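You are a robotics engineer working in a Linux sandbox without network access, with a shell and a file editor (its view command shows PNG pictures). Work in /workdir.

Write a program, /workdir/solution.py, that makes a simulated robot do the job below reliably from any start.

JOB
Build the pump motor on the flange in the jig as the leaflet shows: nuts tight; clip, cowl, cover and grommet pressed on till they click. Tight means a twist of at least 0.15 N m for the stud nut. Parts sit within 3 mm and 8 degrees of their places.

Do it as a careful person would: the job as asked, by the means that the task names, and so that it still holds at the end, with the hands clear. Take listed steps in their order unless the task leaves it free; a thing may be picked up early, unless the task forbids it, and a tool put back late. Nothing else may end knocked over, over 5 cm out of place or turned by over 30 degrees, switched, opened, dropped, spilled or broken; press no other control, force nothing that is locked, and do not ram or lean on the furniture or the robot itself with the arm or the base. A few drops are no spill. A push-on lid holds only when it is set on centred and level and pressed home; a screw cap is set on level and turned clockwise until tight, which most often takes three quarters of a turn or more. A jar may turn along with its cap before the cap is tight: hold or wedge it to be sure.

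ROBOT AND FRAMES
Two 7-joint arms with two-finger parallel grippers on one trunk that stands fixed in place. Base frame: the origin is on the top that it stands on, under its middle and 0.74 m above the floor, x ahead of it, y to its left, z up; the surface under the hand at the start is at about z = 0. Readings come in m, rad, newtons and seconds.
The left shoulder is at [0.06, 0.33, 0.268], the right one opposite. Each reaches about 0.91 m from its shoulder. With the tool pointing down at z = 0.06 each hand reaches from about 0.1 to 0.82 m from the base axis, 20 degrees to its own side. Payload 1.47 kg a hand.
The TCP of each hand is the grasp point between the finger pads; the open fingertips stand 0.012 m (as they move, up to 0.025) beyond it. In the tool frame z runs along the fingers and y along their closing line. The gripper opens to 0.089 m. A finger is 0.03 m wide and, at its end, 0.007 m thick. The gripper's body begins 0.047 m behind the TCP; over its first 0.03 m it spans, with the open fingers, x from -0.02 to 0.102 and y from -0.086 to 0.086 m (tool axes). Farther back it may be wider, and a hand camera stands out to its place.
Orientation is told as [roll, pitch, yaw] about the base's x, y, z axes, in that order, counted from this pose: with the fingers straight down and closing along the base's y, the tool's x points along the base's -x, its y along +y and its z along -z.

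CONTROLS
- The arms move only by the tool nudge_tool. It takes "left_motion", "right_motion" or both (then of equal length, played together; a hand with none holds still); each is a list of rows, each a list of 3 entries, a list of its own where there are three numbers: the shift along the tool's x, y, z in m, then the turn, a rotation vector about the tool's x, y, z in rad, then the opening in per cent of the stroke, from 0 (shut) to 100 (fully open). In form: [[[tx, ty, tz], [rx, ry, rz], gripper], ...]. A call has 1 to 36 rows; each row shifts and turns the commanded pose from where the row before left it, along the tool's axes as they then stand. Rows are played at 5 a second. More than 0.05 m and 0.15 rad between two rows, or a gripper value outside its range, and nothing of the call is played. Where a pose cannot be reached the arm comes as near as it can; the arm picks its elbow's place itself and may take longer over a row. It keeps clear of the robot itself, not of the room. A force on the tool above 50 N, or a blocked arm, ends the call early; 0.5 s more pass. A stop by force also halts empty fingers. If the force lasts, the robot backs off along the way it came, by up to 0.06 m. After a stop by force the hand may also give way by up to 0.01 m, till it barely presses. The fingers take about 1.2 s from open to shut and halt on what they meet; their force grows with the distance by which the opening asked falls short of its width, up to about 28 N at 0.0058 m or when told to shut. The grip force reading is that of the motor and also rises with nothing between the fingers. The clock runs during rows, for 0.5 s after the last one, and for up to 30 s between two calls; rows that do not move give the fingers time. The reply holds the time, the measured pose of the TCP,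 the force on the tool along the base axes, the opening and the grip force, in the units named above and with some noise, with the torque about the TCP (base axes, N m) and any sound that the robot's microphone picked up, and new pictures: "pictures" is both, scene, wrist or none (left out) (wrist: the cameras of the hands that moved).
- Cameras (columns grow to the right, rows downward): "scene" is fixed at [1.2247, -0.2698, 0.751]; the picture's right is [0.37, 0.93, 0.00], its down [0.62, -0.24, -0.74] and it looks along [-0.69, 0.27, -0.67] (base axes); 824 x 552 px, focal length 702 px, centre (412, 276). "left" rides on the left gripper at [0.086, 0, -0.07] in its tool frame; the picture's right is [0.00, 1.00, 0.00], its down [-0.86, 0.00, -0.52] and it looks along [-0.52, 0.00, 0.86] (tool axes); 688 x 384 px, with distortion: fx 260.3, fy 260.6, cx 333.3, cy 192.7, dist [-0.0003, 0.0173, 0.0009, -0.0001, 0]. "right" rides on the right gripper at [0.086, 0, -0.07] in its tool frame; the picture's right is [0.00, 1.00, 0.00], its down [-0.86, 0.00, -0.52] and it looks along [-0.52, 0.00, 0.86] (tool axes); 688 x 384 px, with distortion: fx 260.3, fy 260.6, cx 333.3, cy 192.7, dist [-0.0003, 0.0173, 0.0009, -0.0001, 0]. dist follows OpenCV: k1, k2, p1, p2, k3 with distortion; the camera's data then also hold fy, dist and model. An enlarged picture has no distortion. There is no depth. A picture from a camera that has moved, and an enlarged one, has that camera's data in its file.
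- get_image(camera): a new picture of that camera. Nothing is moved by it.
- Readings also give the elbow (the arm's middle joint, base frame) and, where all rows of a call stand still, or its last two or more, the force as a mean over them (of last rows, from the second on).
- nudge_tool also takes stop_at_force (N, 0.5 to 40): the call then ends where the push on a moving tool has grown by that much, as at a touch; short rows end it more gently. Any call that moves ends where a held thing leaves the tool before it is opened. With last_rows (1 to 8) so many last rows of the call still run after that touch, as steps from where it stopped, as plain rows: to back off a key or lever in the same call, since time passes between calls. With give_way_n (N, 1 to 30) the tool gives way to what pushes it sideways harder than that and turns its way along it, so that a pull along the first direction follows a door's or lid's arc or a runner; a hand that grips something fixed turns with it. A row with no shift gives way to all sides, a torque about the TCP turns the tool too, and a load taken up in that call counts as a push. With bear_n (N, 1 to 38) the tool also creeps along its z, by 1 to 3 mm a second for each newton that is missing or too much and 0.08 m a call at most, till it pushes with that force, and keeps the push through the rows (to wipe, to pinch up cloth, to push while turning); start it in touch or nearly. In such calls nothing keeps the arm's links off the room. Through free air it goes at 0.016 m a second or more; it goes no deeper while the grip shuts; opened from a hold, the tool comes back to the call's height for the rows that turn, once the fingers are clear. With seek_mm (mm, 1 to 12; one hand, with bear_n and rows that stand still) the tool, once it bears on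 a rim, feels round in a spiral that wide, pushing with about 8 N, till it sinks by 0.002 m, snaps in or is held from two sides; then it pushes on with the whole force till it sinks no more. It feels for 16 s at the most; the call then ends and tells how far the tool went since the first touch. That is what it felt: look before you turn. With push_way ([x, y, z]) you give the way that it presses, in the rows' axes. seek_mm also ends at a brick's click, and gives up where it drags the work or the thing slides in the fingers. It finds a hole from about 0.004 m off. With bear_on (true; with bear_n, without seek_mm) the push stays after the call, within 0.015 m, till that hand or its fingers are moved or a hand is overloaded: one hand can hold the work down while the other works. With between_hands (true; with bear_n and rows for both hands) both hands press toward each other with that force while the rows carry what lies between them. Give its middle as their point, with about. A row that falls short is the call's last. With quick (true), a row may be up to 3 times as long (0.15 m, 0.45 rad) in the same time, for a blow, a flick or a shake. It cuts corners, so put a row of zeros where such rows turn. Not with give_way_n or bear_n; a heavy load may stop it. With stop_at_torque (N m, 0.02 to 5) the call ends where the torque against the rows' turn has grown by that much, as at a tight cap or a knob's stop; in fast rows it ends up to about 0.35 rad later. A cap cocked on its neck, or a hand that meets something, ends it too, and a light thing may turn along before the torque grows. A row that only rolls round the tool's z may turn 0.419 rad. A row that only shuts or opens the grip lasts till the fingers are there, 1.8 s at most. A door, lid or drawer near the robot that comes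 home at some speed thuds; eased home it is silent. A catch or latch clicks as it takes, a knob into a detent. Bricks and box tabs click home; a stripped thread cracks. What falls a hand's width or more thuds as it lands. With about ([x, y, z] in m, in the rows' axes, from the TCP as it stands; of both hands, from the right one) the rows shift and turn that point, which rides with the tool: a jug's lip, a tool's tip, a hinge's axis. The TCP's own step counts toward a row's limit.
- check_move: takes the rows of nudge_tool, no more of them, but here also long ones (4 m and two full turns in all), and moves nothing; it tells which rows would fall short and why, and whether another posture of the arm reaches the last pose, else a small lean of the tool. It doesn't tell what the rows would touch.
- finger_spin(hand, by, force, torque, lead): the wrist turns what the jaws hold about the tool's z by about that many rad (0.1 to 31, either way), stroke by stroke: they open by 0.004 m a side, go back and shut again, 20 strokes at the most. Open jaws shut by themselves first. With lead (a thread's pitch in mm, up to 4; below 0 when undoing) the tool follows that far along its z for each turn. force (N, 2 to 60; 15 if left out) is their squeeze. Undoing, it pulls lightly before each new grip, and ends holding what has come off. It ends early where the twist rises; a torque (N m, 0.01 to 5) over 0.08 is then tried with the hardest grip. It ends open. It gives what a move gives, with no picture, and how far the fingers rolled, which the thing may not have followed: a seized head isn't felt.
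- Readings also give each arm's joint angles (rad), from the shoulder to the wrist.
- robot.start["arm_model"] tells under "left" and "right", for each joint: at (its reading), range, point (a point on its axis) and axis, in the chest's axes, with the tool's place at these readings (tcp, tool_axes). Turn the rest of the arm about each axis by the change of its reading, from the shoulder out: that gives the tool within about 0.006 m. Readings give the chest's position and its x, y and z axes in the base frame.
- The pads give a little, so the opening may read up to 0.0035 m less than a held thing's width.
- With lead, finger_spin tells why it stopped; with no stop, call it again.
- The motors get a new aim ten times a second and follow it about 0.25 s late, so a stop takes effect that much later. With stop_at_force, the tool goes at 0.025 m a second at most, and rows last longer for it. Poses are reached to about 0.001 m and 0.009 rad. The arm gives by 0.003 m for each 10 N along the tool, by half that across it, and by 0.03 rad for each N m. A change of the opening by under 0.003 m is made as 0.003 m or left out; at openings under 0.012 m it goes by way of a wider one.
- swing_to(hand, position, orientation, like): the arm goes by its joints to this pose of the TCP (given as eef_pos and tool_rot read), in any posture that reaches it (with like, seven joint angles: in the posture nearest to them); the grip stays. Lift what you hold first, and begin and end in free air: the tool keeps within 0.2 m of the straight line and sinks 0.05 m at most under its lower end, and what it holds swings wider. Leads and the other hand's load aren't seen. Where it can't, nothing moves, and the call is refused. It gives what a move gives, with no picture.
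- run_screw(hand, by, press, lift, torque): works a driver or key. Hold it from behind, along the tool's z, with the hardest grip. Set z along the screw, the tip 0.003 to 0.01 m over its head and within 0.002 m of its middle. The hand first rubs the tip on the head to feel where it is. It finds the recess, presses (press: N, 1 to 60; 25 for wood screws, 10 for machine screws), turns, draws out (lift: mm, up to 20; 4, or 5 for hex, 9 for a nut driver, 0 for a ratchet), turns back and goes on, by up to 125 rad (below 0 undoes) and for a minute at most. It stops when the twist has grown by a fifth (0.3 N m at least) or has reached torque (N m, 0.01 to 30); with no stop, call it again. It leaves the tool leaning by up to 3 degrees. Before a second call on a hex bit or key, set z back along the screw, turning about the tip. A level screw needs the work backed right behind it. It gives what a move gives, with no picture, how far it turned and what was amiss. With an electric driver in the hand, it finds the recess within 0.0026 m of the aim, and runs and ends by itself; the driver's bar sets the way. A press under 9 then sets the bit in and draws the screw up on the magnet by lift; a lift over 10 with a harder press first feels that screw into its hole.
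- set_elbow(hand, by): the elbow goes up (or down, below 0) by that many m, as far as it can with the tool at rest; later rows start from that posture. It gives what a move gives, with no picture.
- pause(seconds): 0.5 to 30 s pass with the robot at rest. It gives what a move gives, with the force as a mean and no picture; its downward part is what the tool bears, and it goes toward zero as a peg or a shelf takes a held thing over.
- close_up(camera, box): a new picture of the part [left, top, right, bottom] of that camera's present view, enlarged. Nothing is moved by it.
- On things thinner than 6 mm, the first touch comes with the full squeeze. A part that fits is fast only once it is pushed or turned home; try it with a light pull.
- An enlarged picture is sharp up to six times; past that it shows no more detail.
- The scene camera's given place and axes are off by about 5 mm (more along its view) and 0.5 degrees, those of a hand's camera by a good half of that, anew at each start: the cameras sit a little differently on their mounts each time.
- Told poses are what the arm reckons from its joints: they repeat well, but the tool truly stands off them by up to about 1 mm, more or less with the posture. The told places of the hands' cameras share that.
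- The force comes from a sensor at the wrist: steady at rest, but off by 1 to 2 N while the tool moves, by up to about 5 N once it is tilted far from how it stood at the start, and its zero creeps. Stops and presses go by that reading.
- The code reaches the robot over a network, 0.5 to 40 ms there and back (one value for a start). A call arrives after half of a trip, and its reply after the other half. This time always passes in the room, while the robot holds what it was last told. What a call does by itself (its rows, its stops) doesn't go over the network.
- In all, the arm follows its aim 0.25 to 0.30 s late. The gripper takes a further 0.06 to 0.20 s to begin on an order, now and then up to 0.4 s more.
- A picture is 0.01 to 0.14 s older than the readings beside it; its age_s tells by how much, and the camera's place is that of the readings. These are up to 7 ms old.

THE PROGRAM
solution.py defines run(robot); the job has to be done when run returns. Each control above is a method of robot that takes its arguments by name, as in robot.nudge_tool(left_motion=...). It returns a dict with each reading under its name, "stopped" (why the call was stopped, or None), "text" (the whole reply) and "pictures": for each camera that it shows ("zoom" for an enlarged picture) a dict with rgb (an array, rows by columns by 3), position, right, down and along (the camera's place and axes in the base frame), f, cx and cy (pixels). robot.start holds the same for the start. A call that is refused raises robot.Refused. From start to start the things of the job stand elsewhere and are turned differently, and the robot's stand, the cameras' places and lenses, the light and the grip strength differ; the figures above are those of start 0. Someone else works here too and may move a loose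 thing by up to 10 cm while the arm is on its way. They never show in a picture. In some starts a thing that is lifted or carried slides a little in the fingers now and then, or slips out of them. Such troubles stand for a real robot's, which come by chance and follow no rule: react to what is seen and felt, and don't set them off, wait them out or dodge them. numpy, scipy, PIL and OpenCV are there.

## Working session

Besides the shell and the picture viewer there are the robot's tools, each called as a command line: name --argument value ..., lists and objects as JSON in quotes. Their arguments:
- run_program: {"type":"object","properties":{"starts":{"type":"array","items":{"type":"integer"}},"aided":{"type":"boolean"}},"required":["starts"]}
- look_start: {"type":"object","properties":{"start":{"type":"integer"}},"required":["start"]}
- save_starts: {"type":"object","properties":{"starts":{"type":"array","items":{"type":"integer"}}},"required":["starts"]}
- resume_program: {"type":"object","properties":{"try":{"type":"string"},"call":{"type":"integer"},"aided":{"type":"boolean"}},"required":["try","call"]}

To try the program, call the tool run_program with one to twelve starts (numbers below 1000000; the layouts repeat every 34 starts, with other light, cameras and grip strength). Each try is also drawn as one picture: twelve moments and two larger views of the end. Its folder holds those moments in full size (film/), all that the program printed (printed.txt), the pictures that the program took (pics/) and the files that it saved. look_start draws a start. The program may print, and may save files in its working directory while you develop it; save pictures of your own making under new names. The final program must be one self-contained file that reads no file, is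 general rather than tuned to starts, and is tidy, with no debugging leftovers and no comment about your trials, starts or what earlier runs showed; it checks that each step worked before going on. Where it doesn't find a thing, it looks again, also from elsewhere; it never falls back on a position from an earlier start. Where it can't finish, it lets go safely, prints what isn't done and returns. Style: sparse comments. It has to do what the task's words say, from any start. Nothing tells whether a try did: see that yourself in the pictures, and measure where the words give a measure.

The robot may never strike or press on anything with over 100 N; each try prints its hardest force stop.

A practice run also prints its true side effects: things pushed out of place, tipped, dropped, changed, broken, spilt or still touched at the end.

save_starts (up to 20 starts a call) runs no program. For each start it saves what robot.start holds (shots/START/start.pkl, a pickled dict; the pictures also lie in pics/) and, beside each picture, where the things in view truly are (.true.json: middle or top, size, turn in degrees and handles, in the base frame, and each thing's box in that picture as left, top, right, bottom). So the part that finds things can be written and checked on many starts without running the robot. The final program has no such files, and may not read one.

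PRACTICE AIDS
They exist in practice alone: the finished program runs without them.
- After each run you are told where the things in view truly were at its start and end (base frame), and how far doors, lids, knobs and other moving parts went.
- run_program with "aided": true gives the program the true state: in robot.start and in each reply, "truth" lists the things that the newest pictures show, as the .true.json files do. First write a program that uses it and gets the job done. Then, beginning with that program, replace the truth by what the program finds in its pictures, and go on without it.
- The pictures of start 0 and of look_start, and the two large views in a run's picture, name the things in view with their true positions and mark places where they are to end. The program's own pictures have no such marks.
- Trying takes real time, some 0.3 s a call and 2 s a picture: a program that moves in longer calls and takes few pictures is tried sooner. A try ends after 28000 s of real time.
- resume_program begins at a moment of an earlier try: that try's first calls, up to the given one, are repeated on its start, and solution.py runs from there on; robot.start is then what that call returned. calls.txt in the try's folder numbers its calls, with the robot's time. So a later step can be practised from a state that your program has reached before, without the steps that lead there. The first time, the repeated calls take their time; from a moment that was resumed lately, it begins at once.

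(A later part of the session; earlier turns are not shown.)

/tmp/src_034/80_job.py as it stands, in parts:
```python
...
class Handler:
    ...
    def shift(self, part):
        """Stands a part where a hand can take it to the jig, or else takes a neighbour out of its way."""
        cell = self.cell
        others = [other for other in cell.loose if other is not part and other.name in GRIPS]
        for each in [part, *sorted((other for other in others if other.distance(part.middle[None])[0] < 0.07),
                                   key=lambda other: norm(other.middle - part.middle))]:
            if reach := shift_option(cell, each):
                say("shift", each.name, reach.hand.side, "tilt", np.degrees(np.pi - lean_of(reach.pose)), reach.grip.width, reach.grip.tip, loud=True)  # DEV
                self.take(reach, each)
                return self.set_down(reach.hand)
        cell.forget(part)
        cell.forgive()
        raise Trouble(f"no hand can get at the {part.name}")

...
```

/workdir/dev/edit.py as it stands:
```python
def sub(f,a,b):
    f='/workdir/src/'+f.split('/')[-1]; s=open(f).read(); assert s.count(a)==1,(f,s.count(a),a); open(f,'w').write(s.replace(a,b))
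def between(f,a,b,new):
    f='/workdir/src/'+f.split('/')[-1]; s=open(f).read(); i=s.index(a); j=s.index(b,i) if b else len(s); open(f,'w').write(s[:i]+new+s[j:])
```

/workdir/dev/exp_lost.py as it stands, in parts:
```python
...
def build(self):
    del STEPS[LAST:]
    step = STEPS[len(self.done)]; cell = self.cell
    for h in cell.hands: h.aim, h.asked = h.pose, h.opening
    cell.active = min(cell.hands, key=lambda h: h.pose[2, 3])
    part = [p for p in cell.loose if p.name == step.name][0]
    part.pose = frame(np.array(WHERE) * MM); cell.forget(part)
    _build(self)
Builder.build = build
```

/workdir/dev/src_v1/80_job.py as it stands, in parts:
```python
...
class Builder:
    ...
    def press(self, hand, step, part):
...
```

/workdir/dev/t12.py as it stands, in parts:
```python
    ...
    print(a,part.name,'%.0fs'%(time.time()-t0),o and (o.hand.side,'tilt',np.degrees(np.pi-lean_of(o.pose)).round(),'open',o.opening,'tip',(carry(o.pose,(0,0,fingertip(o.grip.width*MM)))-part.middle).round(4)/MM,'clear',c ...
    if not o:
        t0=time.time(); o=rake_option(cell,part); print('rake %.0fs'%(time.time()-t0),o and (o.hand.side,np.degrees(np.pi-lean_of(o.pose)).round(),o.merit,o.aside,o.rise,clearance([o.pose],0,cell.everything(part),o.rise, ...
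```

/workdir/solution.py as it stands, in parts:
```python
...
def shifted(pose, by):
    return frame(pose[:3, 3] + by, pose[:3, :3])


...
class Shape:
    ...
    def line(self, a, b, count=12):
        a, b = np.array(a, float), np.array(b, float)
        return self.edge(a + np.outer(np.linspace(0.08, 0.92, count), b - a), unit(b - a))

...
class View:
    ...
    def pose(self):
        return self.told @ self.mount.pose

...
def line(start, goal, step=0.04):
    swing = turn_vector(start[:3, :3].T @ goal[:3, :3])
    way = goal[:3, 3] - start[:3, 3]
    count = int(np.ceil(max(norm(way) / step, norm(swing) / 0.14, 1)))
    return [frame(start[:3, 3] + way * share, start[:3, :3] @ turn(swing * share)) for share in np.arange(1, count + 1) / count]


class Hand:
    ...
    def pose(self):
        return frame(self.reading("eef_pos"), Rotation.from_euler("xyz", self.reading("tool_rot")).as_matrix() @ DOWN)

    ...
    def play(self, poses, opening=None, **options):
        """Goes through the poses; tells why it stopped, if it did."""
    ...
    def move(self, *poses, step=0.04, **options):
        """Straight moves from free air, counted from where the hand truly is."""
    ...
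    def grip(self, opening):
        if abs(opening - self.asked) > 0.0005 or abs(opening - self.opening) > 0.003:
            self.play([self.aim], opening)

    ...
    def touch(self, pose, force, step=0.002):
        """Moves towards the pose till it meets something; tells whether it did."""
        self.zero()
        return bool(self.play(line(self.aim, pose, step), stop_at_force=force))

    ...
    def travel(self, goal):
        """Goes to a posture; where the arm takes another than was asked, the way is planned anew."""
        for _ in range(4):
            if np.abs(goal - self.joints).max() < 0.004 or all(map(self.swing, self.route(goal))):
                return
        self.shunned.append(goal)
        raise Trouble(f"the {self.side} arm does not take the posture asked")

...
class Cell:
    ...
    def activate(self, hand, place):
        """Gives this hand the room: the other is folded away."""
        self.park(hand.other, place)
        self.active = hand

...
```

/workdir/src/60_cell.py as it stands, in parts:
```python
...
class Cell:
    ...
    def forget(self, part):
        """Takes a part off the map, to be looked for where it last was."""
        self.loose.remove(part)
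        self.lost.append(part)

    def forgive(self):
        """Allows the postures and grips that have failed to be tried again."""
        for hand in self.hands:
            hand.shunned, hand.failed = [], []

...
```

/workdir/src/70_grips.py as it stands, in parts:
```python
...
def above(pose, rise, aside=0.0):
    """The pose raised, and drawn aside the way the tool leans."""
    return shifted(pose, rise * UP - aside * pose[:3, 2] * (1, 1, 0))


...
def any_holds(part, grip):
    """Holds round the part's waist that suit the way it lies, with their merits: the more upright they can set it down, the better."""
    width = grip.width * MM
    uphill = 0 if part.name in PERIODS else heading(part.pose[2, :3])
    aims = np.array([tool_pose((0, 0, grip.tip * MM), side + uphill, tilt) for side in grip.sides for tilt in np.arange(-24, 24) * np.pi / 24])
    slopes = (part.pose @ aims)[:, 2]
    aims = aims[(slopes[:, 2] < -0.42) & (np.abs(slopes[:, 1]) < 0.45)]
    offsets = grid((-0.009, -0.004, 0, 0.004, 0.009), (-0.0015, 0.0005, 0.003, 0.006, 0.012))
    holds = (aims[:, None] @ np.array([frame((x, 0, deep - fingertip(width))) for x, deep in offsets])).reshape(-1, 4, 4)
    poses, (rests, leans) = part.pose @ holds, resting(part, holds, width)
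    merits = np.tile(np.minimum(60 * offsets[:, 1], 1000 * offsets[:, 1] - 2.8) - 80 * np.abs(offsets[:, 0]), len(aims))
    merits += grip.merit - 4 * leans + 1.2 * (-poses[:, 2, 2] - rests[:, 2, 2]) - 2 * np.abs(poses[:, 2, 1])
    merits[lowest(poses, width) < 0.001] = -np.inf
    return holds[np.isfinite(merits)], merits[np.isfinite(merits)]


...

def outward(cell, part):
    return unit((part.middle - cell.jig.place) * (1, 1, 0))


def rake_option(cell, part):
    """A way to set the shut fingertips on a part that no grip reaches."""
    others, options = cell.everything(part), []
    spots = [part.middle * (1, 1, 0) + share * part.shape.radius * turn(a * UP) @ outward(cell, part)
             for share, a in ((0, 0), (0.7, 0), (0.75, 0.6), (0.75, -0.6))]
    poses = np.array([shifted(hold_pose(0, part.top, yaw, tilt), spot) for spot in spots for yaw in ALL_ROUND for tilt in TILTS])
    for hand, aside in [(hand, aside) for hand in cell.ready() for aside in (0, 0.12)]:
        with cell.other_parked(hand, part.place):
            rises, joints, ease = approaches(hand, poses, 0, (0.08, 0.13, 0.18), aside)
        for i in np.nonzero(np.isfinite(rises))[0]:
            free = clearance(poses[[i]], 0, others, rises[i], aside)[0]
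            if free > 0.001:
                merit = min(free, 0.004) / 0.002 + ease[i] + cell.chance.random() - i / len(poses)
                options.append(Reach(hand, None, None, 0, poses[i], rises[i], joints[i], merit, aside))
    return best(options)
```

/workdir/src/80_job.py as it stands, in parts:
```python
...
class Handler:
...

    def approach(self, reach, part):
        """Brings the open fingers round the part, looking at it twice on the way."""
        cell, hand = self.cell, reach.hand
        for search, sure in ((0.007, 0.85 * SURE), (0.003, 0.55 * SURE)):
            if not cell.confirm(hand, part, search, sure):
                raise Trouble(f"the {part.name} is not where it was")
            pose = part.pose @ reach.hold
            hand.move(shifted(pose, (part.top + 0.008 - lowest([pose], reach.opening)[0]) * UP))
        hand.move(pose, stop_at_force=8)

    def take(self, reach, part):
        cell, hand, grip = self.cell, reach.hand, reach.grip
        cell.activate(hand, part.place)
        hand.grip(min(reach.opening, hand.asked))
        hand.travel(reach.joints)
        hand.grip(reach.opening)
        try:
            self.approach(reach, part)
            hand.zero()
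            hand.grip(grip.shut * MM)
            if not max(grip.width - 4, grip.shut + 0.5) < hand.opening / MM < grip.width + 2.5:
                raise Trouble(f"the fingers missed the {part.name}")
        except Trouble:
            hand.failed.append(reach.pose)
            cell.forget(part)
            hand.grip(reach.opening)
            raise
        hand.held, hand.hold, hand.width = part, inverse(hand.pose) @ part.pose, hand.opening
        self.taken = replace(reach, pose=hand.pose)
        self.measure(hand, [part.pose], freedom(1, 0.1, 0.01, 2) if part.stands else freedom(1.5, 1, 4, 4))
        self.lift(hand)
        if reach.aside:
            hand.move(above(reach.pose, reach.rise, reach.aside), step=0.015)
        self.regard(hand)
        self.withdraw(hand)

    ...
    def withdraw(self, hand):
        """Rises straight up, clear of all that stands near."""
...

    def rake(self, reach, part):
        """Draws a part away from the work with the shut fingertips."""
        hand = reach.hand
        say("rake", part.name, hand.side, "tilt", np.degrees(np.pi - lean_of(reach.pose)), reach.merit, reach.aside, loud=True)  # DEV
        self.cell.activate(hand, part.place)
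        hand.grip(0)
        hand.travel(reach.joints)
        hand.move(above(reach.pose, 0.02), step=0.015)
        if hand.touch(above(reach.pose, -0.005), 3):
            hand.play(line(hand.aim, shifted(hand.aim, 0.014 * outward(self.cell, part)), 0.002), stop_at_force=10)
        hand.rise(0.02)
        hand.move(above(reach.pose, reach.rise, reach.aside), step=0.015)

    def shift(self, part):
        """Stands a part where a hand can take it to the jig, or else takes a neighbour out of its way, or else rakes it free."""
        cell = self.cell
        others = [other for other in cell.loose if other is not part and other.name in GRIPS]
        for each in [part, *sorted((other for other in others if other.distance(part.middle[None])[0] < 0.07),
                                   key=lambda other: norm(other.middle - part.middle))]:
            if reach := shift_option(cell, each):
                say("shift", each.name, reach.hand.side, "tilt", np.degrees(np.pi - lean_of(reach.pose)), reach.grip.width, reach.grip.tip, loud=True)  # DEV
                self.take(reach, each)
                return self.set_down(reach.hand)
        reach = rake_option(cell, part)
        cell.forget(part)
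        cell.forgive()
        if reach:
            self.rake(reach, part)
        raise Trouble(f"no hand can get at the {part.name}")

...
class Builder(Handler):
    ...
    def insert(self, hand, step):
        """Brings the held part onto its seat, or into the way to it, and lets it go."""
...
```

View /workdir/pics/m.png

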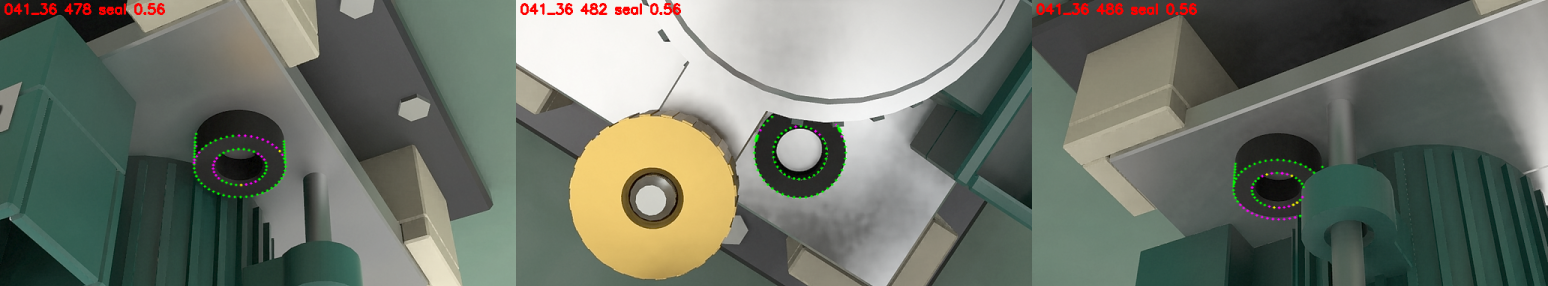

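```bash
cd /workdir && cat src/50_hand.py; sed -n 1,200p src/30_arm.py | grep -n "def \|^[A-Z]"
```

```text
# ---------------------------------------------------------------- moving a hand

STROKE = 0.0888
RELEASE = 0.0045


class Trouble(Exception):
    """A step did not work."""


def gap(balls, things):
    """For each set of balls, its least distance from the things, up to 0.05 m."""
    least = np.full(len(balls), 0.05)
    for thing in things:
        near = norm(balls[..., :3] - thing.middle) - balls[..., 3] < thing.size + 0.05
        if near.any():
            np.minimum.at(least, np.nonzero(near)[0], thing.distance(balls[near][:, :3]) - balls[near][:, 3])
    return least


def apart(balls, others):
    return (norm(balls[..., :, None, :3] - others[..., None, :, :3]) - balls[..., :, None, 3] - others[..., None, :, 3]).min((-1, -2))


def placed(balls, poses):
    centres = balls[:, :3] @ poses[:, :3, :3].transpose(0, 2, 1) + poses[:, None, :3, 3]
    return np.concatenate([centres, np.broadcast_to(balls[:, 3:], (*centres.shape[:2], 1))], -1)


def hull_balls(thing):
    """A few balls that hold a thing, in its own frame."""
    radius, height = thing.shape.radius, thing.shape.height
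    if radius < 0.02:
        return grid((0,), (0,), np.linspace(0.8 * radius, height, int(height / radius) + 2), (radius,))
    around = np.arange(12) * np.pi / 6
    ring = np.c_[np.cos(around), np.sin(around)] * (radius - 0.006)
    return np.array([(*xy, z, 0.008) for xy in [*ring, *ring[::2] / 2] for z in (0.006, height - 0.006)])


def line(start, goal, step=0.04):
    swing = turn_vector(start[:3, :3].T @ goal[:3, :3])
    way = goal[:3, 3] - start[:3, 3]
    count = int(np.ceil(max(norm(way) / step, norm(swing) / 0.14, 1)))
    return [frame(start[:3, 3] + way * share, start[:3, :3] @ turn(swing * share)) for share in np.arange(1, count + 1) / count]


class Hand:
    def __init__(self, cell, side):
        self.cell, self.robot, self.side = cell, cell.robot, side
        self.arm = Arm(self.robot.start, side)
        picture = self.robot.start["pictures"][side]
        self.mount, self.camera = Mount(picture), inverse(self.pose) @ picture_pose(picture)
        self.aim, self.asked, self.tare = self.pose, STROKE, np.zeros(6)
        self.held = self.hold = self.width = self.supposed = None
        self.calibrated, self.shunned, self.failed = False, [], []

    def reading(self, name):
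        return np.array(self.cell.readings[f"{self.side}_{name}"])

    @property
    def pose(self):
        return frame(self.reading("eef_pos"), Rotation.from_euler("xyz", self.reading("tool_rot")).as_matrix() @ DOWN)

    @property
    def joints(self):
        return self.reading("joint angles")

    @property
    def opening(self):
        return float(self.reading("opening"))

    @property
    def load(self):
        """Force and torque on the tool, counted from the last zero."""
        return np.r_[self.reading("ft_force"), self.reading("wrist_torque")] - self.tare

    @property
    def other(self):
        return next(hand for hand in self.cell.hands if hand is not self)

    def balls(self, berth=0.0):
        """The balls of the arm and the gripper; those beyond the shoulder are made wider by the berth."""
        joints = self.joints if self.supposed is None else self.supposed
        balls = np.vstack([self.arm.bulk(joints)[0], placed(rough_balls(self.opening), self.arm.poses(joints))[0]])
        balls[:, 3] += berth
        balls[np.nonzero(self.arm.links < 3)[0], 3] -= berth
        return balls

    def heed(self, reply):
        self.cell.readings = reply
        log(self, reply)  # DEV
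        self.cell.listen(reply)
        if self.held:
            self.held.pose = self.pose @ self.hold
            if self.opening < max(0.4 * self.width, self.asked + 0.0008) or "left the tool" in (reply["stopped"] or ""):
                part, self.held, self.aim = self.held, None, self.pose
                self.cell.forget(part)
                self.grip(self.width + RELEASE)
                raise Trouble(f"the {part.name} slipped out of the {self.side} hand")
        return reply["stopped"] or ("out of reach" if "out of reach" in reply["text"] else None)

    def play(self, poses, opening=None, **options):
        """Goes through the poses; tells why it stopped, if it did."""
        self.asked = self.asked if opening is None else float(np.clip(opening, 0, STROKE))
        for begin in range(0, len(poses), 36):
            aims = [self.aim, *poses[begin:begin + 36]]
            steps = [inverse(before) @ after for before, after in zip(aims, aims[1:])]
            rows = [[step[:3, 3].tolist(), turn_vector(step[:3, :3]).tolist(), 100 * self.asked / STROKE] for step in steps]
            rows = sabotage(self, rows, options)  # DEV
            reply = self.robot.nudge_tool(**{f"{self.side}_motion": rows}, **options)
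            self.aim = aims[-1]
            if stopped := self.heed(reply):
                self.aim = self.pose
                return stopped
        return None

    def move(self, *poses, step=0.04, **options):
        """Straight moves from free air, counted from where the hand truly is."""
        if norm(self.aim[:3, 3] - self.pose[:3, 3]) > 0.0006:
            self.aim = self.pose
        stopped = self.play([pose for ends in zip([self.aim, *poses], poses) for pose in line(*ends, step)], **options)
        if stopped == "out of reach":
            self.shunned.append(self.joints)
        if stopped:
            raise Trouble(f"the {self.side} hand is stopped on its way")

    def rise(self, by, step=0.03):
        self.play(line(self.aim, shifted(self.aim, by * UP), step))

    def grip(self, opening):
        if abs(opening - self.asked) > 0.0005 or abs(opening - self.opening) > 0.003:
            self.play([self.aim], opening)

    def zero(self):
        self.tare = self.tare + self.load

    def touch(self, pose, force, step=0.002):
        """Moves towards the pose till it meets something; tells whether it did."""
        self.zero()
        return bool(self.play(line(self.aim, pose, step), stop_at_force=force))

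    def press(self, force, floor, steady=False):
        """Pushes down ever harder, giving way to all sides, till it bears the force, has sunk to the floor or hears a click."""
        give, place, heard, stalled = self.arm.give(self.joints), self.pose[:3, 3], len(self.cell.sounds), 0
        for _ in range(40):
            push, twist = self.load[:3], self.load[5]
            stalled += push[2] > force - 1.5
            easy = steady or norm(push[:2]) < 1 + 0.1 * force and abs(twist) < 0.04
            if stalled > (1 if easy else 3) or self.pose[2, 3] < floor or self.cell.clicked(heard):
                break
            way = give @ (push - min(max(push[2], 0) + 7, force) * UP) + 0.6 * steady * (place - self.pose[:3, 3]) * (1, 1, 0)
            way[2] = max(way[2], floor - self.pose[2, 3] - 0.004)
            self.play([frame(self.aim[:3, 3] + way, turn(np.clip(0.08 * twist, -0.02, 0.02) * UP) @ self.aim[:3, :3])])

    def ease(self):
        """Takes the push off."""
        if norm(self.aim[:3, 3] - self.pose[:3, 3]) > 0.0016:
            self.play(line(self.aim, frame(self.pose[:3, 3], self.aim[:3, :3]), 0.008))

    def seek(self, force):
        """Bears on a rim and feels round for the way down."""
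        if not self.play([self.aim] * 2, bear_n=force, seek_mm=2, push_way=(-self.aim[2, :3]).tolist()):
            self.aim = shifted(self.pose, -self.arm.give(self.joints) @ self.load[:3])
            self.ease()

    def spin(self, by, torque, lead):
        """Screws with the fingers; tells how far they rolled and whether the torque was reached."""
        reply = self.robot.finger_spin(hand=self.side, by=by, force=15, torque=torque, lead=lead)
        stopped = self.heed(reply) or ""
        self.aim, self.asked = self.pose, self.opening
        return float(re.search(r"rolled: (\S+)", reply["text"])[1]), "twist" in stopped

    def gaps(self, joints, opening=None, fingers=True):
        """For each posture, how near the arm, the gripper and its load come to things, the robot and the clutter."""
        arm, links = self.arm.bulk(joints), self.arm.links
        balls = rough_balls(max(self.opening, self.asked) if opening is None else opening)
        if fingers and self.held:
            balls = np.vstack([balls, placed(hull_balls(self.held), self.hold[None])[0]])
        whole = placed(balls, self.arm.poses(joints))
        tool, limbs = whole[:, fingers | (balls[:, 2] < -0.075)], arm[:, links > 2]
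        things = self.cell.everything() + self.cell.doubts
        robot = np.c_[apart(np.hstack([limbs, whole]), self.other.balls(0.012)), apart(whole, arm[:, links < 3])]
        bottom = (np.hstack([limbs, tool]) @ (0, 0, 1, -1)).min(1)
        shunned = [np.abs(np.atleast_2d(joints) - posture)[:, :6].max(1) / 4 - 0.025 for posture in self.shunned]
        return np.c_[gap(tool, things), gap(limbs, things), gap(arm[:, links == 2], things) + 0.015, robot - 0.008 * (not fingers),
                     bottom + 0.01 - self.cell.clutter * fingers, np.min([np.ones(len(arm)), *shunned], 0)]

    def room(self, joints, opening=None, fingers=True):
        behind = ~self.cell.before_wall(self.arm.poses(joints)[:, :3, 3])
        return self.gaps(joints, opening, fingers).min(1) - behind

    def passable(self, start, goal, ends):
        """Whether the straight way between two postures is free; near the ends it may be as tight as they are."""
        path = np.linspace(start, goal, int(np.abs(goal - start).max() / 0.025) + 3)
        slopes = np.array([0.06, 0.02, 0.02, 0.03, 0.03, 0.06, 0.02])
        needed = np.min([gaps - 0.003 + np.outer(np.abs(path - end)[:, :6].max(1), slopes) for end, gaps in ends], 0)
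        return all((self.gaps(path[::every]) > np.minimum(needed[::every], 0.022)).all() for every in (8, 1))

    def raised(self, joints, by):
        for inward in (0, 0.4, 0.9):
            pose = self.arm.poses(joints)[0]
            way = UP - inward * unit((pose[:3, 3] - self.arm.shoulder) * (1, 1, 0))
            found, good = self.arm.solve(shifted(pose, by * way)[None], joints)
            if good[0] and np.abs(found[0] - joints).max() < 1.2:
                return found[0]
        return joints

    def route(self, goal):
        """Postures by which the goal is reached without touching anything."""
        start = self.joints
        ends = [(end, self.gaps(end)[0]) for end in (start, goal)]
        if self.passable(start, goal, ends):
            return [goal]
        sides = [[[end]] + [[end, over] for over in (self.raised(end, by) for by in (0.05, 0.11, 0.18, 0.27))
                            if over is not end and self.passable(end, over, ends)] for end in (start, goal)]
        for i, j in sorted(np.ndindex(*map(len, sides)), key=sum)[1:]:
            if self.passable(sides[0][i][-1], sides[1][j][-1], ends):
                return sides[0][i][1:] + sides[1][j][::-1]
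        chance = self.cell.chance
        for attempt in range(900):
            early, late = paths = [side[int(len(side) * chance.random() ** 2)] for side in sides]
            share = chance.random(7) if attempt < 60 or attempt % 3 == 2 else attempt % 3
            via = early[-1] + (late[-1] - early[-1]) * share + chance.normal(0, 0.1 + 0.3 * chance.random(), 7) * (1, 1, 0.7, 1, 0.6, 0.6, 1)
            via[1] -= 0.4 * chance.random() * (attempt < 60 or attempt % 3 == 2)
            awkward = self.arm.slack(via) < 0.15 or via[1] < -1.1 or via[5] < 0.4 or self.arm.poses(via)[0, 2, 2] > -0.4
            if awkward or self.room(via)[0] < 0.012:
                continue
            reached = [self.passable(path[-1], via, ends) for path in paths]
            if all(reached):
                return self.shortened([*early, via, *late[::-1]], ends)
            for side, path, good in zip(sides, paths, reached):
                side += [[*path, via]] * good
        self.shunned.append(goal)
        raise Trouble(f"the {self.side} arm finds no free way")

    def shortened(self, path, ends):
        """The path without its first posture, and without those that can be passed by."""
        if len(path) < 2:
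            return []
        farthest = next(i for i in range(len(path) - 1, 0, -1) if i == 1 or self.passable(path[0], path[i], ends))
        return [path[farthest], *self.shortened(path[farthest:], ends)]

    def swing(self, goal, splits=3):
        """Goes straight to a posture, in halves where the tool would bow out or the robot refuses; tells whether the arm took it."""
        start = self.joints
        path = self.arm.poses(np.linspace(start, goal, 9))
        bow = norm(path[:, :3, 3] - np.linspace(path[0, :3, 3], path[-1, :3, 3], 9)).max()
        if bow < 0.12 or not splits:
            angles = Rotation.from_matrix(path[-1, :3, :3] @ DOWN).as_euler("xyz")
            with suppress(self.robot.Refused):
                _n[0] += 1  # DEV
                reply = self.robot.swing_to(hand=self.side, position=path[-1, :3, 3].tolist(),
                                            orientation=angles.tolist(), like=goal.tolist())
                _n[0] -= 1  # DEV
                self.aim = path[-1]
                if self.heed(reply):
                    self.aim = self.pose
                    self.shunned.append(self.joints)
                    raise Trouble(f"the {self.side} arm met something on its way")
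                if np.abs(self.joints - goal).max() > 0.4: say("astray", self.joints - goal, goal, loud=True)  # DEV
                return norm(self.arm.bulk(self.joints) - self.arm.bulk(goal)).max() < 0.045
            say("refused", goal)  # DEV
        if not splits:
            self.shunned.append(goal)
            raise Trouble(f"the {self.side} arm cannot swing there")
        return self.swing((start + goal) / 2, splits - 1) and self.swing(goal, splits - 1)

    def travel(self, goal):
        """Goes to a posture; where the arm takes another than was asked, the way is planned anew."""
        for _ in range(4):
            if np.abs(goal - self.joints).max() < 0.004 or all(map(self.swing, self.route(goal))):
                return
        self.shunned.append(goal)
        raise Trouble(f"the {self.side} arm does not take the posture asked")

    def postures(self, poses):
        """For each pose a posture with a level elbow, or else with a swivelled one, and whether there is any."""
        poses = np.array(poses)
        joints, good = self.arm.solve(poses, self.arm.guess(poses, 0.0))
        close = norm(poses[:, :2, 3] - self.arm.shoulder[:2]) < 0.18
        for swivel in (0.5, -0.5, 1.2, -1.2):
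            again = ~good & (close | (np.abs(joints[:, 6]) > 2.9) & (abs(swivel) < 1))
            if again.any():
                joints[again], good[again] = self.arm.solve(poses[again], self.arm.guess(poses[again], swivel))
        return joints, good
3:STIFFNESS = np.array([1500, 1500, 1000, 1000, 1000, 800, 800])
6:def fingertip(opening):
12:def gripper_balls(opening):
29:def rough_balls(opening):
36:def gripper_shape(opening):
48:    def __init__(self, start, side):
58:    def body(self):
74:    def chain(self, joints):
84:    def poses(self, joints):
87:    def bulk(self, joints):
93:    def guess(self, poses, swivel):
102:    def slopes(self, links):
108:    def give(self, joints):
113:    def solve(self, poses, joints):
131:    def slack(self, joints):
```

```bash
cd /workdir && python3 - <<'P'
import sys; sys.path.insert(0,'dev')
from edit import *
f='src/80_job.py'
sub(f,'''    def approach(self, reach, part):''','''    def come_to(self, reach, part):
        """Takes the empty hand to the top of its way down, with the fingers set."""
        hand = reach.hand
        self.cell.activate(hand, part.place)
        self.withdraw(hand)
        hand.grip(min(reach.opening, hand.asked))
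        hand.travel(reach.joints)
        hand.grip(reach.opening)

    def approach(self, reach, part):''')
sub(f,'''        cell.activate(hand, part.place)
        hand.grip(min(reach.opening, hand.asked))
        hand.travel(reach.joints)
        hand.grip(reach.opening)
        try:''','''        self.come_to(reach, part)
        try:''')
sub(f,'''        self.cell.activate(hand, part.place)
        hand.grip(0)
        hand.travel(reach.joints)
        hand.move(above(reach.pose, 0.02), step=0.015)
        if hand.touch(above(reach.pose, -0.005), 3):
            hand.play(line(hand.aim, shifted(hand.aim, 0.014 * outward(self.cell, part)), 0.002), stop_at_force=10)
''','''        self.come_to(reach, part)
        hand.move(above(reach.pose, 0.02), step=0.015)
        if hand.touch(above(reach.pose, -0.005), 3):
            hand.press(5, hand.pose[2, 3] - 0.003, steady=True)
            hand.play(line(hand.aim, shifted(hand.aim, 0.016 * outward(self.cell, part)), 0.002), stop_at_force=12)
''')
sub('src/70_grips.py','((0, 0), (0.7, 0), (0.75, 0.6), (0.75, -0.6))','((0, 0), (0.7, 0), (0.85, 0.5), (0.85, -0.5), (0.9, 0))')
sub('src/70_grips.py','''            if free > 0.001:
                merit = min(free, 0.004)''','''            if free > 0.0005:
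                merit = min(free, 0.004)''')
P
sed -i 's/^    _build(self)$/    _advance = self.advance; n = [0]\n    def advance(*a):\n        n[0] += 1\n        if n[0] > MOST: raise SystemExit\n        return _advance(*a)\n    self.advance = advance\n    with suppress(SystemExit): _build(self)/' dev/exp_lost.py; cat dev/exp_lost.py
dev/x.sh 039_36 10; (echo "LAST, WHERE, MOST = 11, (379,-113,42), 5"; cat dev/exp_lost.py) >> solution.py
```

```text
_build = Builder.build
def build(self):
    del STEPS[LAST:]
    step = STEPS[len(self.done)]; cell = self.cell
    for h in cell.hands: h.aim, h.asked = h.pose, h.opening
    cell.active = min(cell.hands, key=lambda h: h.pose[2, 3])
    part = [p for p in cell.loose if p.name == step.name][0]
    part.pose = frame(np.array(WHERE) * MM); cell.forget(part)
    _advance = self.advance; n = [0]
    def advance(*a):
        n[0] += 1
        if n[0] > MOST: raise SystemExit
        return _advance(*a)
    self.advance = advance
    with suppress(SystemExit): _build(self)
Builder.build = build
```

resume_program --try "039_start36" --call 505 --aided true

```text
start 36: the program ran to its end; ended at 1429 s after 159 calls; force stops 0; side effects: none; picture: runs/042_start36/film.png
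truly, at the start (base frame, m): motor bearing middle [0.402, 0.093, 0.004], turned 90.0 degrees; motor stator middle [0.539, -0.085, 0.03], turned -94.0 degrees; motor rotor middle [0.208, -0.041, 0.066], turned 169.0 degrees; motor bearing middle [0.456, -0.043, 0.004], turned -76.0 degrees; bearing spacer middle [0.27, -0.146, 0.004], turned 95.0 degrees; rear shield middle [0.49, -0.309, 0.01], turned 162.0 degrees; dust seal middle [0.382, -0.057, 0.004], turned -114.0 degrees; motor fan middle [0.152, -0.154, 0.006], turned -88.0 degrees; motor capacitor middle [0.518, 0.073, 0.019], turned -15.0 degrees; connector block middle [0.499, 0.248, 0.018], turned -144.0 degrees; stud nut middle [0.302, 0.165, 0.007], turned -118.0 degrees; stud nut middle [0.235, -0.102, 0.007], turned 10.0 degrees; stud nut middle [0.316, -0.27, 0.007], turned 138.0 degrees; fan clip middle [0.215, -0.202, 0.006], turned 82.0 degrees; motor cowl middle [0.577, -0.441, 0.023], turned -136.0 degrees; box cover middle [0.378, -0.325, 0.013], turned -107.0 degrees
truly, at the end (base frame, m): motor stator middle [0.381, -0.15, 0.072], turned -90.0 degrees; motor rotor middle [0.4, -0.15, 0.078], turned 140.0 degrees; rear shield middle [0.412, -0.15, 0.106], turned -90.0 degrees; dust seal middle [0.378, -0.117, 0.046], turned -5.0 degrees; motor fan middle [0.152, -0.154, 0.006], turned -88.0 degrees; motor capacitor middle [0.518, 0.073, 0.019], turned -15.0 degrees; connector block middle [0.499, 0.248, 0.018], turned -144.0 degrees; stud nut middle [0.446, -0.15, 0.115], turned -136.0 degrees; stud nut middle [0.4, -0.104, 0.115], turned 37.0 degrees; stud nut middle [0.4, -0.196, 0.115], turned -169.0 degrees; fan clip middle [0.215, -0.202, 0.006], turned 82.0 degrees; motor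 cowl middle [0.577, -0.441, 0.023], turned -136.0 degrees; box cover middle [0.378, -0.325, 0.013], turned -107.0 degrees; cable grommet middle [0.105, -0.204, 0.008], turned 178.0 degrees
[475 15s] examine seal [ 400.27 -149.75  130.68] score 0.04 [ 398.2  -150.48  128.53] lean 85.94 bottom 118.27
[486 47s] examine seal [ 383.84 -110.71   42.09] score 0.62 [ 379.42 -113.12   46.17] lean 0.24 bottom 42.13
[486 105s] rake seal right tilt 54.43 1.34 0.12
[499 165s] TROUBLE no hand can get at the seal
[507 182s] examine seal [ 400.27 -149.75  130.68] score 0.05 [ 398.1  -154.22  114.96] lean 87.46 bottom 104.8
[517 212s] examine seal [ 379.35 -115.99   43.38] score 0.59 [ 378.21 -115.69   45.85] lean 0.2 bottom 41.81
[517 268s] rake seal left tilt 54.43 1.06 0.12
[527 328s] TROUBLE no hand can get at the seal
[534 343s] examine seal [ 400.27 -149.75  130.68] score 0.04 [ 400.39 -150.61  126.04] lean 89.93 bottom 116.03
[545 378s] examine seal [ 378.01 -116.6    45.26] score 0.63 [ 377.94 -115.7    46.89] lean 1.11 bottom 42.7
[545 439s] rake seal left tilt 54.43 0.57 0.12
[554 479s] TROUBLE no hand can get at the seal
[561 496s] examine seal [ 400.27 -149.75  130.68] score 0.05 [ 398.47 -151.26  122.53] lean 88.47 bottom 112.42
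[572 526s] examine seal [ 378.9  -117.03   45.3 ] score 0.62 [ 377.56 -115.46   46.36] lean 0.79 bottom 42.22
[572 582s] rake seal right tilt 54.43 1.09 0.12
[585 641s] TROUBLE no hand can get at the seal
[592 659s] examine seal [ 400.27 -149.75  130.68] score 0.06 [ 400.97 -151.45  125.07] lean 89.5 bottom 115.04
[603 691s] examine seal [ 385.65 -116.41   44.27] score 0.55 [ 378.3  -117.88   45.78] lean 0.68 bottom 41.67
[603 746s] TROUBLE no hand can get at the seal
[610 780s] examine seal [ 400.27 -149.75  130.68] score 0.05 [ 395.92 -151.64  119.93] lean 91.22 bottom 109.85
[626 818s] examine seal [ 378.99 -118.42   43.42] score 0.58 [ 378.25 -117.64   45.87] lean 0.43 bottom 41.8
The pump motor is built.
[627 829s] END 1429.0
```

```bash
cd /workdir && grep -A14 "rake" runs/042_start36/log.txt | tr -s ' ' | cut -c1-150 | grep -v "w 88" | head -44; sed -n 1,46p src/30_arm.py
```

```text
[486 105s] rake seal right tilt 54.43 1.34 0.12
[488 126s] r t 1068.2 p [ 241.5 -453.8 369.8] err [ 0. 0. -0.1] a [0. 0. 0.] F [-0.6 0.5 -0.7] w 0.0/21N T [-0.08 -0.09 -0.01] q [0.01 1.56]
[489 128s] r t 1070.7 p [ 426.6 -311.5 336.1] err [-0.56 -0.88 -0.33] a [-0. -0. -0.2] F [-0.7 0.2 -0.9] w 0.0/22N T [-0.06 -0.03 0.03] q [0.06 2.16]
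[490 130s] r t 1073.2 p [399.8 -5.7 156.3] err [-0.04 -0.25 0.96] a [ 0.1 -0.1 -0.1] F [-1. 0.1 0.8] w 0.0/21N T [ 0.1 -0.1 0.11] q [-0.01 2.76]
[491 132s] r t 1075.4 p [ 374.4 -100.2 95.2] err [-0.17 -0.47 -0.14] a [-0.1 0.3 -0.2] F [-1.2 0.4 0.9] w 0.0/21N T [ 0.08 -0.12 0.14] q [-0.02 2.81]
[492 137s] r t 1078.3 p [374.4 -99.3 76.2] err [-0.17 0.43 5.86] a [-0.1 0.3 -0. ] F [-1.4 0.2 0.9] w 0.0/21N T [ 0.1 -0.14 0.17] q [-0.02 2.82] stopp
[493 141s] r t 1079.0 p [374.8 -98.1 75.6] err [0.86 1.43 1.7 ] a [-0. -0.1 -0.2] F [-0.8 5.4 12.4] w 0.0/21N T [-0.16 -0.03 0.13] q [-0.02 2.82]
[494 144s] r t 1079.7 p [374.1 -97.5 76.4] err [-0.04 0.21 -0.64] a [-0. 0. -0.1] F [-1.5 0.4 0.6] w 0.0/22N T [ 0.04 -0.14 0.18] q [-0.02 2.82]
[495 148s] r t 1080.5 p [374.2 -97.9 75.7] err [0.41 1.03 1.1 ] a [-0. 0. 0.1] F [-1.6 0.2 3.9] w 0.0/21N T [ 0.07 -0.13 0.15] q [-0.02 2.82]
[496 152s] r t 1081.2 p [374.1 -97.9 75.5] err [0.5 2. 1.85] a [ 0.1 -0.1 0.2] F [-1.3 1.1 5.5] w 0.0/21N T [ 0.08 -0.14 0.14] q [-0.02 2.82]
[497 162s] r t 1083.5 p [366.2 -86.4 73.2] err [ 0.52 -0.4 -0.45] a [-0. 0. 0.2] F [-1.4 0.2 0.6] w 0.0/22N T [ 0.07 -0.13 0.15] q [-0.02 2.84]
[498 163s] r t 1084.4 p [365.6 -86.5 93.8] err [-0.08 -0.5 0.15] a [-0. 0. 0.2] F [-1.6 0.2 0.7] w 0.0/21N T [ 0.07 -0.15 0.18] q [-0.02 2.83]
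[499 165s] r t 1086.7 p [399.5 -5.6 155.3] err [-0.34 -0.15 -0.04] a [-0. 0.2 0.3] F [-1.3 0.4 0.6] w 0.0/21N T [ 0.06 -0.13 0.16] q [-0.03 2.74]
[499 165s] TROUBLE no hand can get at the seal
--
[517 268s] rake seal left tilt 54.43 1.06 0.12
[519 291s] l t 1148.2 p [400. 330.5 369.5] err [ 0.03 0.51 -0.5 ] a [ 0.1 -0. 0. ] F [-0.3 -0.1 0.5] w 0.0/23N T [ 0.03 -0.05 -0.03] q [-0. 1.57]
[520 295s] l t 1153.3 p [401.1 -5.4 154.9] err [ 0.14 -0.47 -0.11] a [ 0.1 -0. 0.2] F [ 0.6 -1.2 3.5] w 0.0/23N T [ 0.51 -0.02 -0.12] q [ 0.06 -2.29]
[521 297s] l t 1155.5 p [376.1 -98.9 94.6] err [ 0.4 0.32 -0.41] a [ 0.1 -0. 0.1] F [0.1 0.8 4.1] w 0.0/23N T [ 0.46 -0.05 -0.08] q [ 0.14 -2.4 ]
[522 307s] l t 1158.3 p [376.2 -99.3 76.3] err [ 0.5 -0.08 6.29] a [0.2 0. 0. ] F [ 0.5 -1. 3.7] w 0.0/23N T [ 0.52 -0.04 -0.11] q [ 0.14 -2.44] stopp
[523 311s] l t 1159.1 p [375.7 -98.8 75.5] err [0.22 0.28 2.15] a [-0.3 -0.1 0.1] F [0.7 0. 8.6] w 0.0/22N T [ 0.49 -0.03 -0.11] q [ 0.15 -2.45]
[524 315s] l t 1159.8 p [375.9 -98.9 75.7] err [-0.09 0.65 2.44] a [-0.4 -0.2 -0.2] F [-0.4 0.3 8.2] w 0.0/22N T [ 0.51 -0.02 -0.11] q [ 0.14 -2.45]
[525 325s] l t 1162.0 p [366.7 -85.6 72.7] err [-0.59 0.52 -0.56] a [-0.3 -0.1 -0.2] F [ 0.5 -1.1 3.5] w 0.0/22N T [ 0.51 -0.05 -0.12] q [ 0.14 -2.48]
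[526 326s] l t 1162.7 p [366.2 -85. 93. ] err [-1.09 1.12 -0.26] a [-0.2 -0.1 -0.2] F [ 0.6 -1. 3.4] w 0.0/22N T [ 0.47 -0.03 -0.12] q [ 0.14 -2.43]
[527 328s] l t 1164.8 p [402.1 -4.5 155. ] err [ 1.14 0.43 -0.01] a [-0.1 0.1 0.2] F [ 0.5 -1.2 3.4] w 0.0/22N T [ 0.51 -0.04 -0.11] q [ 0.03 -2.3 ]
[527 328s] TROUBLE no hand can get at the seal
[528 331s] l t 1167.4 p [ 353.2 -135.2 262.2] err [-0.23 -0.43 -0.42] a [ 0. -0.1 -0.1] F [0. 0.2 0.4] w 0.0/23N T [-0.01 0. -0.03] q [ 0.14 -2.27]
--
[545 439s] rake seal left tilt 54.43 0.57 0.12
[547 461s] l t 1227.2 p [ 341.7 -113.8 157.2] err [ 0.38 -0.04 -0.22] a [0. 0. 0.2] F [-0.1 0.3 0.5] w 0.0/23N T [-0.01 -0.01 -0.04] q [-0. -1.94]
[548 464s] l t 1229.7 p [400.5 -4.3 156. ] err [-0.16 0.67 -0.21] a [ 0.1 -0. -0.2] F [ 0.5 -1. 3.5] w 0.0/23N T [ 0.49 -0.04 -0.11] q [-0.12 -2.3 ]
[549 466s] l t 1231.8 p [ 375. -100. 97.3] err [-0.39 -0.75 1.09] a [ 0.1 -0. 0. ] F [-1.1 -0.3 4.6] w 0.0/23N T [ 0.51 -0.1 -0.08] q [ 0.02 -2.39]
[550 471s] l t 1233.0 p [376.1 -99.2 94.5] err [ 0.71 0.05 23.29] a [0. 0.1 0.1] F [ 0.3 -0.6 3.5] w 0.0/22N T [ 0.51 -0.05 -0.1 ] q [ 0.02 -2.4 ] sto
[551 474s] l t 1233.7 p [375.7 -99.4 91. ] err [-0.47 -1.36 0.13] a [0. 0. 0.] F [ 0.3 -0.7 3.5] w 0.0/23N T [ 0.53 -0.05 -0.11] q [ 0.02 -2.4 ]
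[552 476s] l t 1235.8 p [367.4 -85.4 91.3] err [ 0.01 -0.74 0.43] a [ 0. -0. 0.1] F [ 0.5 -1.2 3.7] w 0.0/23N T [ 0.54 -0.06 -0.1 ] q [ 0.02 -2.43]
[553 477s] l t 1236.7 p [367.6 -85.2 110.8] err [ 0.21 -0.54 -0.07] a [ 0. -0. 0.1] F [ 0.6 -1.1 3.6] w 0.0/23N T [ 0.52 -0.04 -0.11] q [ 0.02 -2.37]
[554 479s] l t 1238.7 p [400. -5.6 156.7] err [-0.66 -0.63 0.49] a [0. 0.1 0.1] F [ 0.5 -1.2 3.6] w 0.0/22N T [ 0.53 -0.04 -0.11] q [-0.09 -2.29]
[554 479s] TROUBLE no hand can get at the seal
[555 482s] l t 1241.2 p [ 342.8 -121.7 321.1] err [-0.13 -0.42 0.35] a [ 0.1 -0.1 -0.4] F [-0.2 0.4 0.8] w 0.0/23N T [-0.03 -0.01 -0.02] q [ 0.22 -2.4
--
[572 582s] rake seal right tilt 54.43 1.09 0.12
[575 603s] r t 1302.7 p [ 308.5 -561.6 369.9] err [-0.11 0.17 -0.1 ] a [ 0. -0. 0.] F [-0.8 0.6 -1. ] w 0.0/23N T [-0.09 -0.11 -0.01] q [-0.01 -1.57]
[576 605s] r t 1305.9 p [ 486.4 -332.8 292.9] err [ 0.15 -0.03 0.33] a [-0.2 0. -0.1] F [-1. 0.3 -1.4] w 0.0/23N T [-0.08 -0.05 0.04] q [0.01 0.6 ]
[577 608s] r t 1309.0 p [400.1 -4.2 155.6] err [-0.15 0.55 -0.02] a [-0. 0.1 0. ] F [-1.8 0.2 0.3] w 0.0/23N T [ 0.02 -0.15 0.2 ] q [-0.04 2.74]
# ---------------------------------------------------------------- the arms

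STIFFNESS = np.array([1500, 1500, 1000, 1000, 1000, 800, 800])


def fingertip(opening):
    """How far the fingertips stand beyond the TCP."""
    return np.sqrt(0.055 ** 2 - (opening / 2 - 0.009) ** 2) - 0.03004


@lru_cache
def gripper_balls(opening):
    """Balls (x, y, z, radius) that fill the gripper, in the tool frame."""
    face, tip = opening / 2 / MM, fingertip(opening) / MM
    finger = np.vstack([grid(np.linspace(-12, 12, 7), (0, 7), (0,), (0,)),
                        grid(np.linspace(-16, 16, 9), (0, 7), (-4, -9, -16, -24, -32, -40), (0,)),
                        grid((-5, 0, 5), (10,), (-11, -17, -23, -29, -35), (3,)),
                        grid((-5, 5), (9,), (-47,), (9,)),
                        grid((0,), (20,), (-62,), (11,))]) + (0, face, tip, 0)
    corner = np.array([0, 49 + 0.3 * opening / MM, -52 - 0.25 * opening / MM, 12])
    finger = np.vstack([finger, corner, (corner + finger[-1]) / 2])
    body = np.vstack([grid((-6, 13), np.linspace(-39, 39, 7), (-61,), (15,)),
                      grid((2,), (-26, 0, 26), (-85,), (30,)), grid((0,), (-15, 15), (-120,), (40,)),
                      grid((-42,), (0,), (-93, -112), (19,)),
                      [(0, 0, -160, 52), (93, 0, -81, 21), (72, 0, -98, 12), (55, 0, -109, 12)]])
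    return np.vstack([finger, finger * (1, -1, 1, 1), body]) * MM


def rough_balls(opening):
    """The gripper with fewer and larger balls."""
    balls = gripper_balls(opening)
    fingers = grid((-0.009, 0.009), np.array([-1, 1]) * (opening / 2 + 0.004), fingertip(opening) - np.array([8, 20, 32]) * MM, (0.01,))
    return np.vstack([fingers, balls[balls[:, 3] > 0.005]])


def gripper_shape(opening):
    face, tip = opening / 2 / MM, fingertip(opening) / MM
    shape = Shape().box((-22, 29), (-54, 54), (-120, -45))
    for side in (-1, 1):
        shape.box((-16.5, 16.5), (side * (face + 0.2), side * (face + 14)), (tip - 41, tip + 0.3))
        shape.box((-15, 15), (side * (face - 1), side * (face + 40)), (tip - 75, tip - 38))
    return shape


class Arm:
    """Kinematics for many postures at once."""
```

```bash
cd /workdir && python3 - <<'P'
import sys,re; sys.path.insert(0,'dev')
from edit import *
f='src/80_job.py'
s=open(f).read()
a=s.index('    def rake(self'); b=s.index('    def shift(self')
s=s[:a]+s[b:]
open(f,'w').write(s)
sub(f,'''        reach = rake_option(cell, part)
        cell.forget(part)
        cell.forgive()
        if reach:
            self.rake(reach, part)
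''','''        cell.forget(part)
        cell.forgive()
''')
sub(f,'or else takes a neighbour out of its way, or else rakes it free.','or else takes a neighbour out of its way.')
s=open(f).read()
a=s.index('    def come_to(self'); b=s.index('    def approach(self')
s=s[:a]+s[b:]
open(f,'w').write(s)
sub(f,'''        self.come_to(reach, part)
''','''        cell.activate(hand, part.place)
        self.withdraw(hand)
        hand.grip(min(reach.opening, hand.asked))
        hand.travel(reach.joints)
        hand.grip(reach.opening)
''')
f='src/70_grips.py'
s=open(f).read(); s=s[:s.index('def outward')].rstrip()+'\n'; open(f,'w').write(s)
s=open('dev/t12.py').read(); s=s[:s.index('    if not o:')]; open('dev/t12.py','w').write(s)
P
cat dev/lib.py; sed -i 's/slopes\[:, 2\] < -0.42/slopes[:, 2] < -0.12/' src/70_grips.py; timeout 500 python3 dev/t12.py 042_36:486 042_36:626;  sed -i 's/slopes\[:, 2\] < -0.12/slopes[:, 2] < -0.42/' src/70_grips.py
```

```text
import sys,glob,time; sys.path.insert(0,'/workdir/dev')
from common import *
from mont import mont
for _f in sorted(glob.glob('/workdir/src/[0-8]*.py')): exec(compile(open(_f).read(),_f,'exec'))
042_36:486 seal 42s None
042_36:626 seal 42s None
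```

```bash
cd /workdir && grep -n "examine\|TROUBLE\|STATE" runs/039_start41/log.txt | tr -s ' ' | cut -c1-170 | tail -32 | head -14; echo; grep -n "examine\|TROUBLE\|STATE\|set down" runs/039_start52/log.txt | tr -s ' ' | cut -c1-170 | tail -42 | head -16; wc -l runs/039_start41/calls.txt runs/039_start52/calls.txt; tail -2 runs/039_start41/calls.txt | cut -c1-200; tail -3 runs/039_start41/log.txt | cut -c1-150;  tail -2 runs/039_start52/calls.txt | cut -c1-200; tail -3 runs/039_start52/log.txt | cut -c1-150
```

```text
68:[61 75s] STATE 0 call 61 t 49.7
110:[96 109s] STATE 1 call 96 t 86.7
133:[114 134s] TROUBLE the stator slipped out of the right hand
146:[126 241s] examine stator [358.31 101.28 32. ] score 0.61 [357.31 106.05 34.44] lean 9.52 bottom 0.2
184:[155 291s] TROUBLE the stator is not where it was
201:[170 388s] examine stator [229.13 167.65 34.81] score 0.66 [229.83 163.46 30.01] lean 0.23 bottom -0.21
243:[204 455s] STATE 2 call 204 t 295.2
297:[251 506s] TROUBLE the rotor slipped out of the right hand
313:[266 538s] examine rotor [501.44 50.76 88.33] score 0.36 [498.94 56.04 108.39] lean 87.98 bottom 91.56
336:[285 573s] TROUBLE the rotor slipped out of the left hand
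344:[295 596s] examine rotor [269.64 8.06 17.05] score 0.34 [269.54 6.83 14.11] lean 89.87 bottom -1.94
391:[335 643s] TROUBLE the rotor slipped out of the right hand
401:[346 670s] examine rotor [401.66 24.84 18. ] score 0.43 [418.3 23.9 33.35] lean 62.96 bottom -0.93
432:[372 715s] TROUBLE the rotor is not where it was

290:[237 387s] STATE 4 call 237 t 266.4
332:[272 432s] STATE 5 call 272 t 307.4
354:[290 453s] TROUBLE the shield slipped out of the left hand
361:[299 519s] examine shield [646.19 182.13 15. ] score 0.74 [666.08 192.86 10.25] lean 0.16 bottom 0.24
385:[318 552s] TROUBLE the shield slipped out of the left hand
392:[327 624s] examine shield [499.77 62.96 116.3 ] score 0.54 [499.48 61.79 106.98] lean 1.53 bottom 96.61
403:[336 653s] STATE 6 call 336 t 450.2
429:[357 677s] TROUBLE the nut slipped out of the left hand
435:[365 692s] examine nut [545.82 50.66 122.3 ] score 0.05 [557.04 81.07 119.99] lean 89.68 bottom 108.87
442:[374 725s] examine nut [587.15 81.8 8.42] score 0.6 [588.68 82.56 7.76] lean 179.16 bottom 0.59
487:[413 1052s] STATE 7 call 413 t 675.1
513:[434 1078s] TROUBLE the nut slipped out of the left hand
520:[443 1108s] examine nut [453.48 48.92 122.71] score 0.79 [452.94 49.02 120.48] lean 0.13 bottom 113.47
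537:[459 1516s] STATE 8 call 459 t 892.4
548:[469 1588s] STATE 9 call 469 t 928.1
566:[484 1605s] set down nut [566.68 195.77 29.29] lean 131.78 
  654 runs/039_start41/calls.txt
  872 runs/039_start52/calls.txt
 1526 total
653 896.9 s nudge_tool
654 899.3 s swing_to
[653 1151s]      r t 896.9 p [502.9  39.3 189.6] err [-0.1  -0.1   0.78] a [ 0.1 -0.1  0. ] F [-0.1  0.   0.1] w 38.1/0N T [-0.02 -0.01 -0.01] q [0.01
[654 1152s]      r t 899.3 p [ 400.9 -329.5  370.2] err [1.  0.4 0.2] a [-0.2 -0.   0.1] F [ 0.1 -0.3  0.4] w 38.1/0N T [0.03 0.04 0.  ] q [0.   1.57]
[654 1152s] END 899.3
871 1569.8 s nudge_tool
872 1572.7 s swing_to
[871 2358s]      l t 1569.8 p [583.3 202.6  90.4] err [ 0.44 -0.27  0.3 ] a [ 0.1 -0.2 -0.1] F [ 0.  -0.3 -0.9] w 34.3/0N T [-0.01  0.08 -0.04] q [0.0
[872 2360s]      l t 1572.7 p [279.7 330.7 369.6] err [-0.39  0.8  -0.39] a [-0.  0.  0.] F [ 0.2  0.3 -0.3] w 34.3/0N T [-0.03  0.03 -0.02] q [0.02 1
[872 2360s] END 1572.7
```

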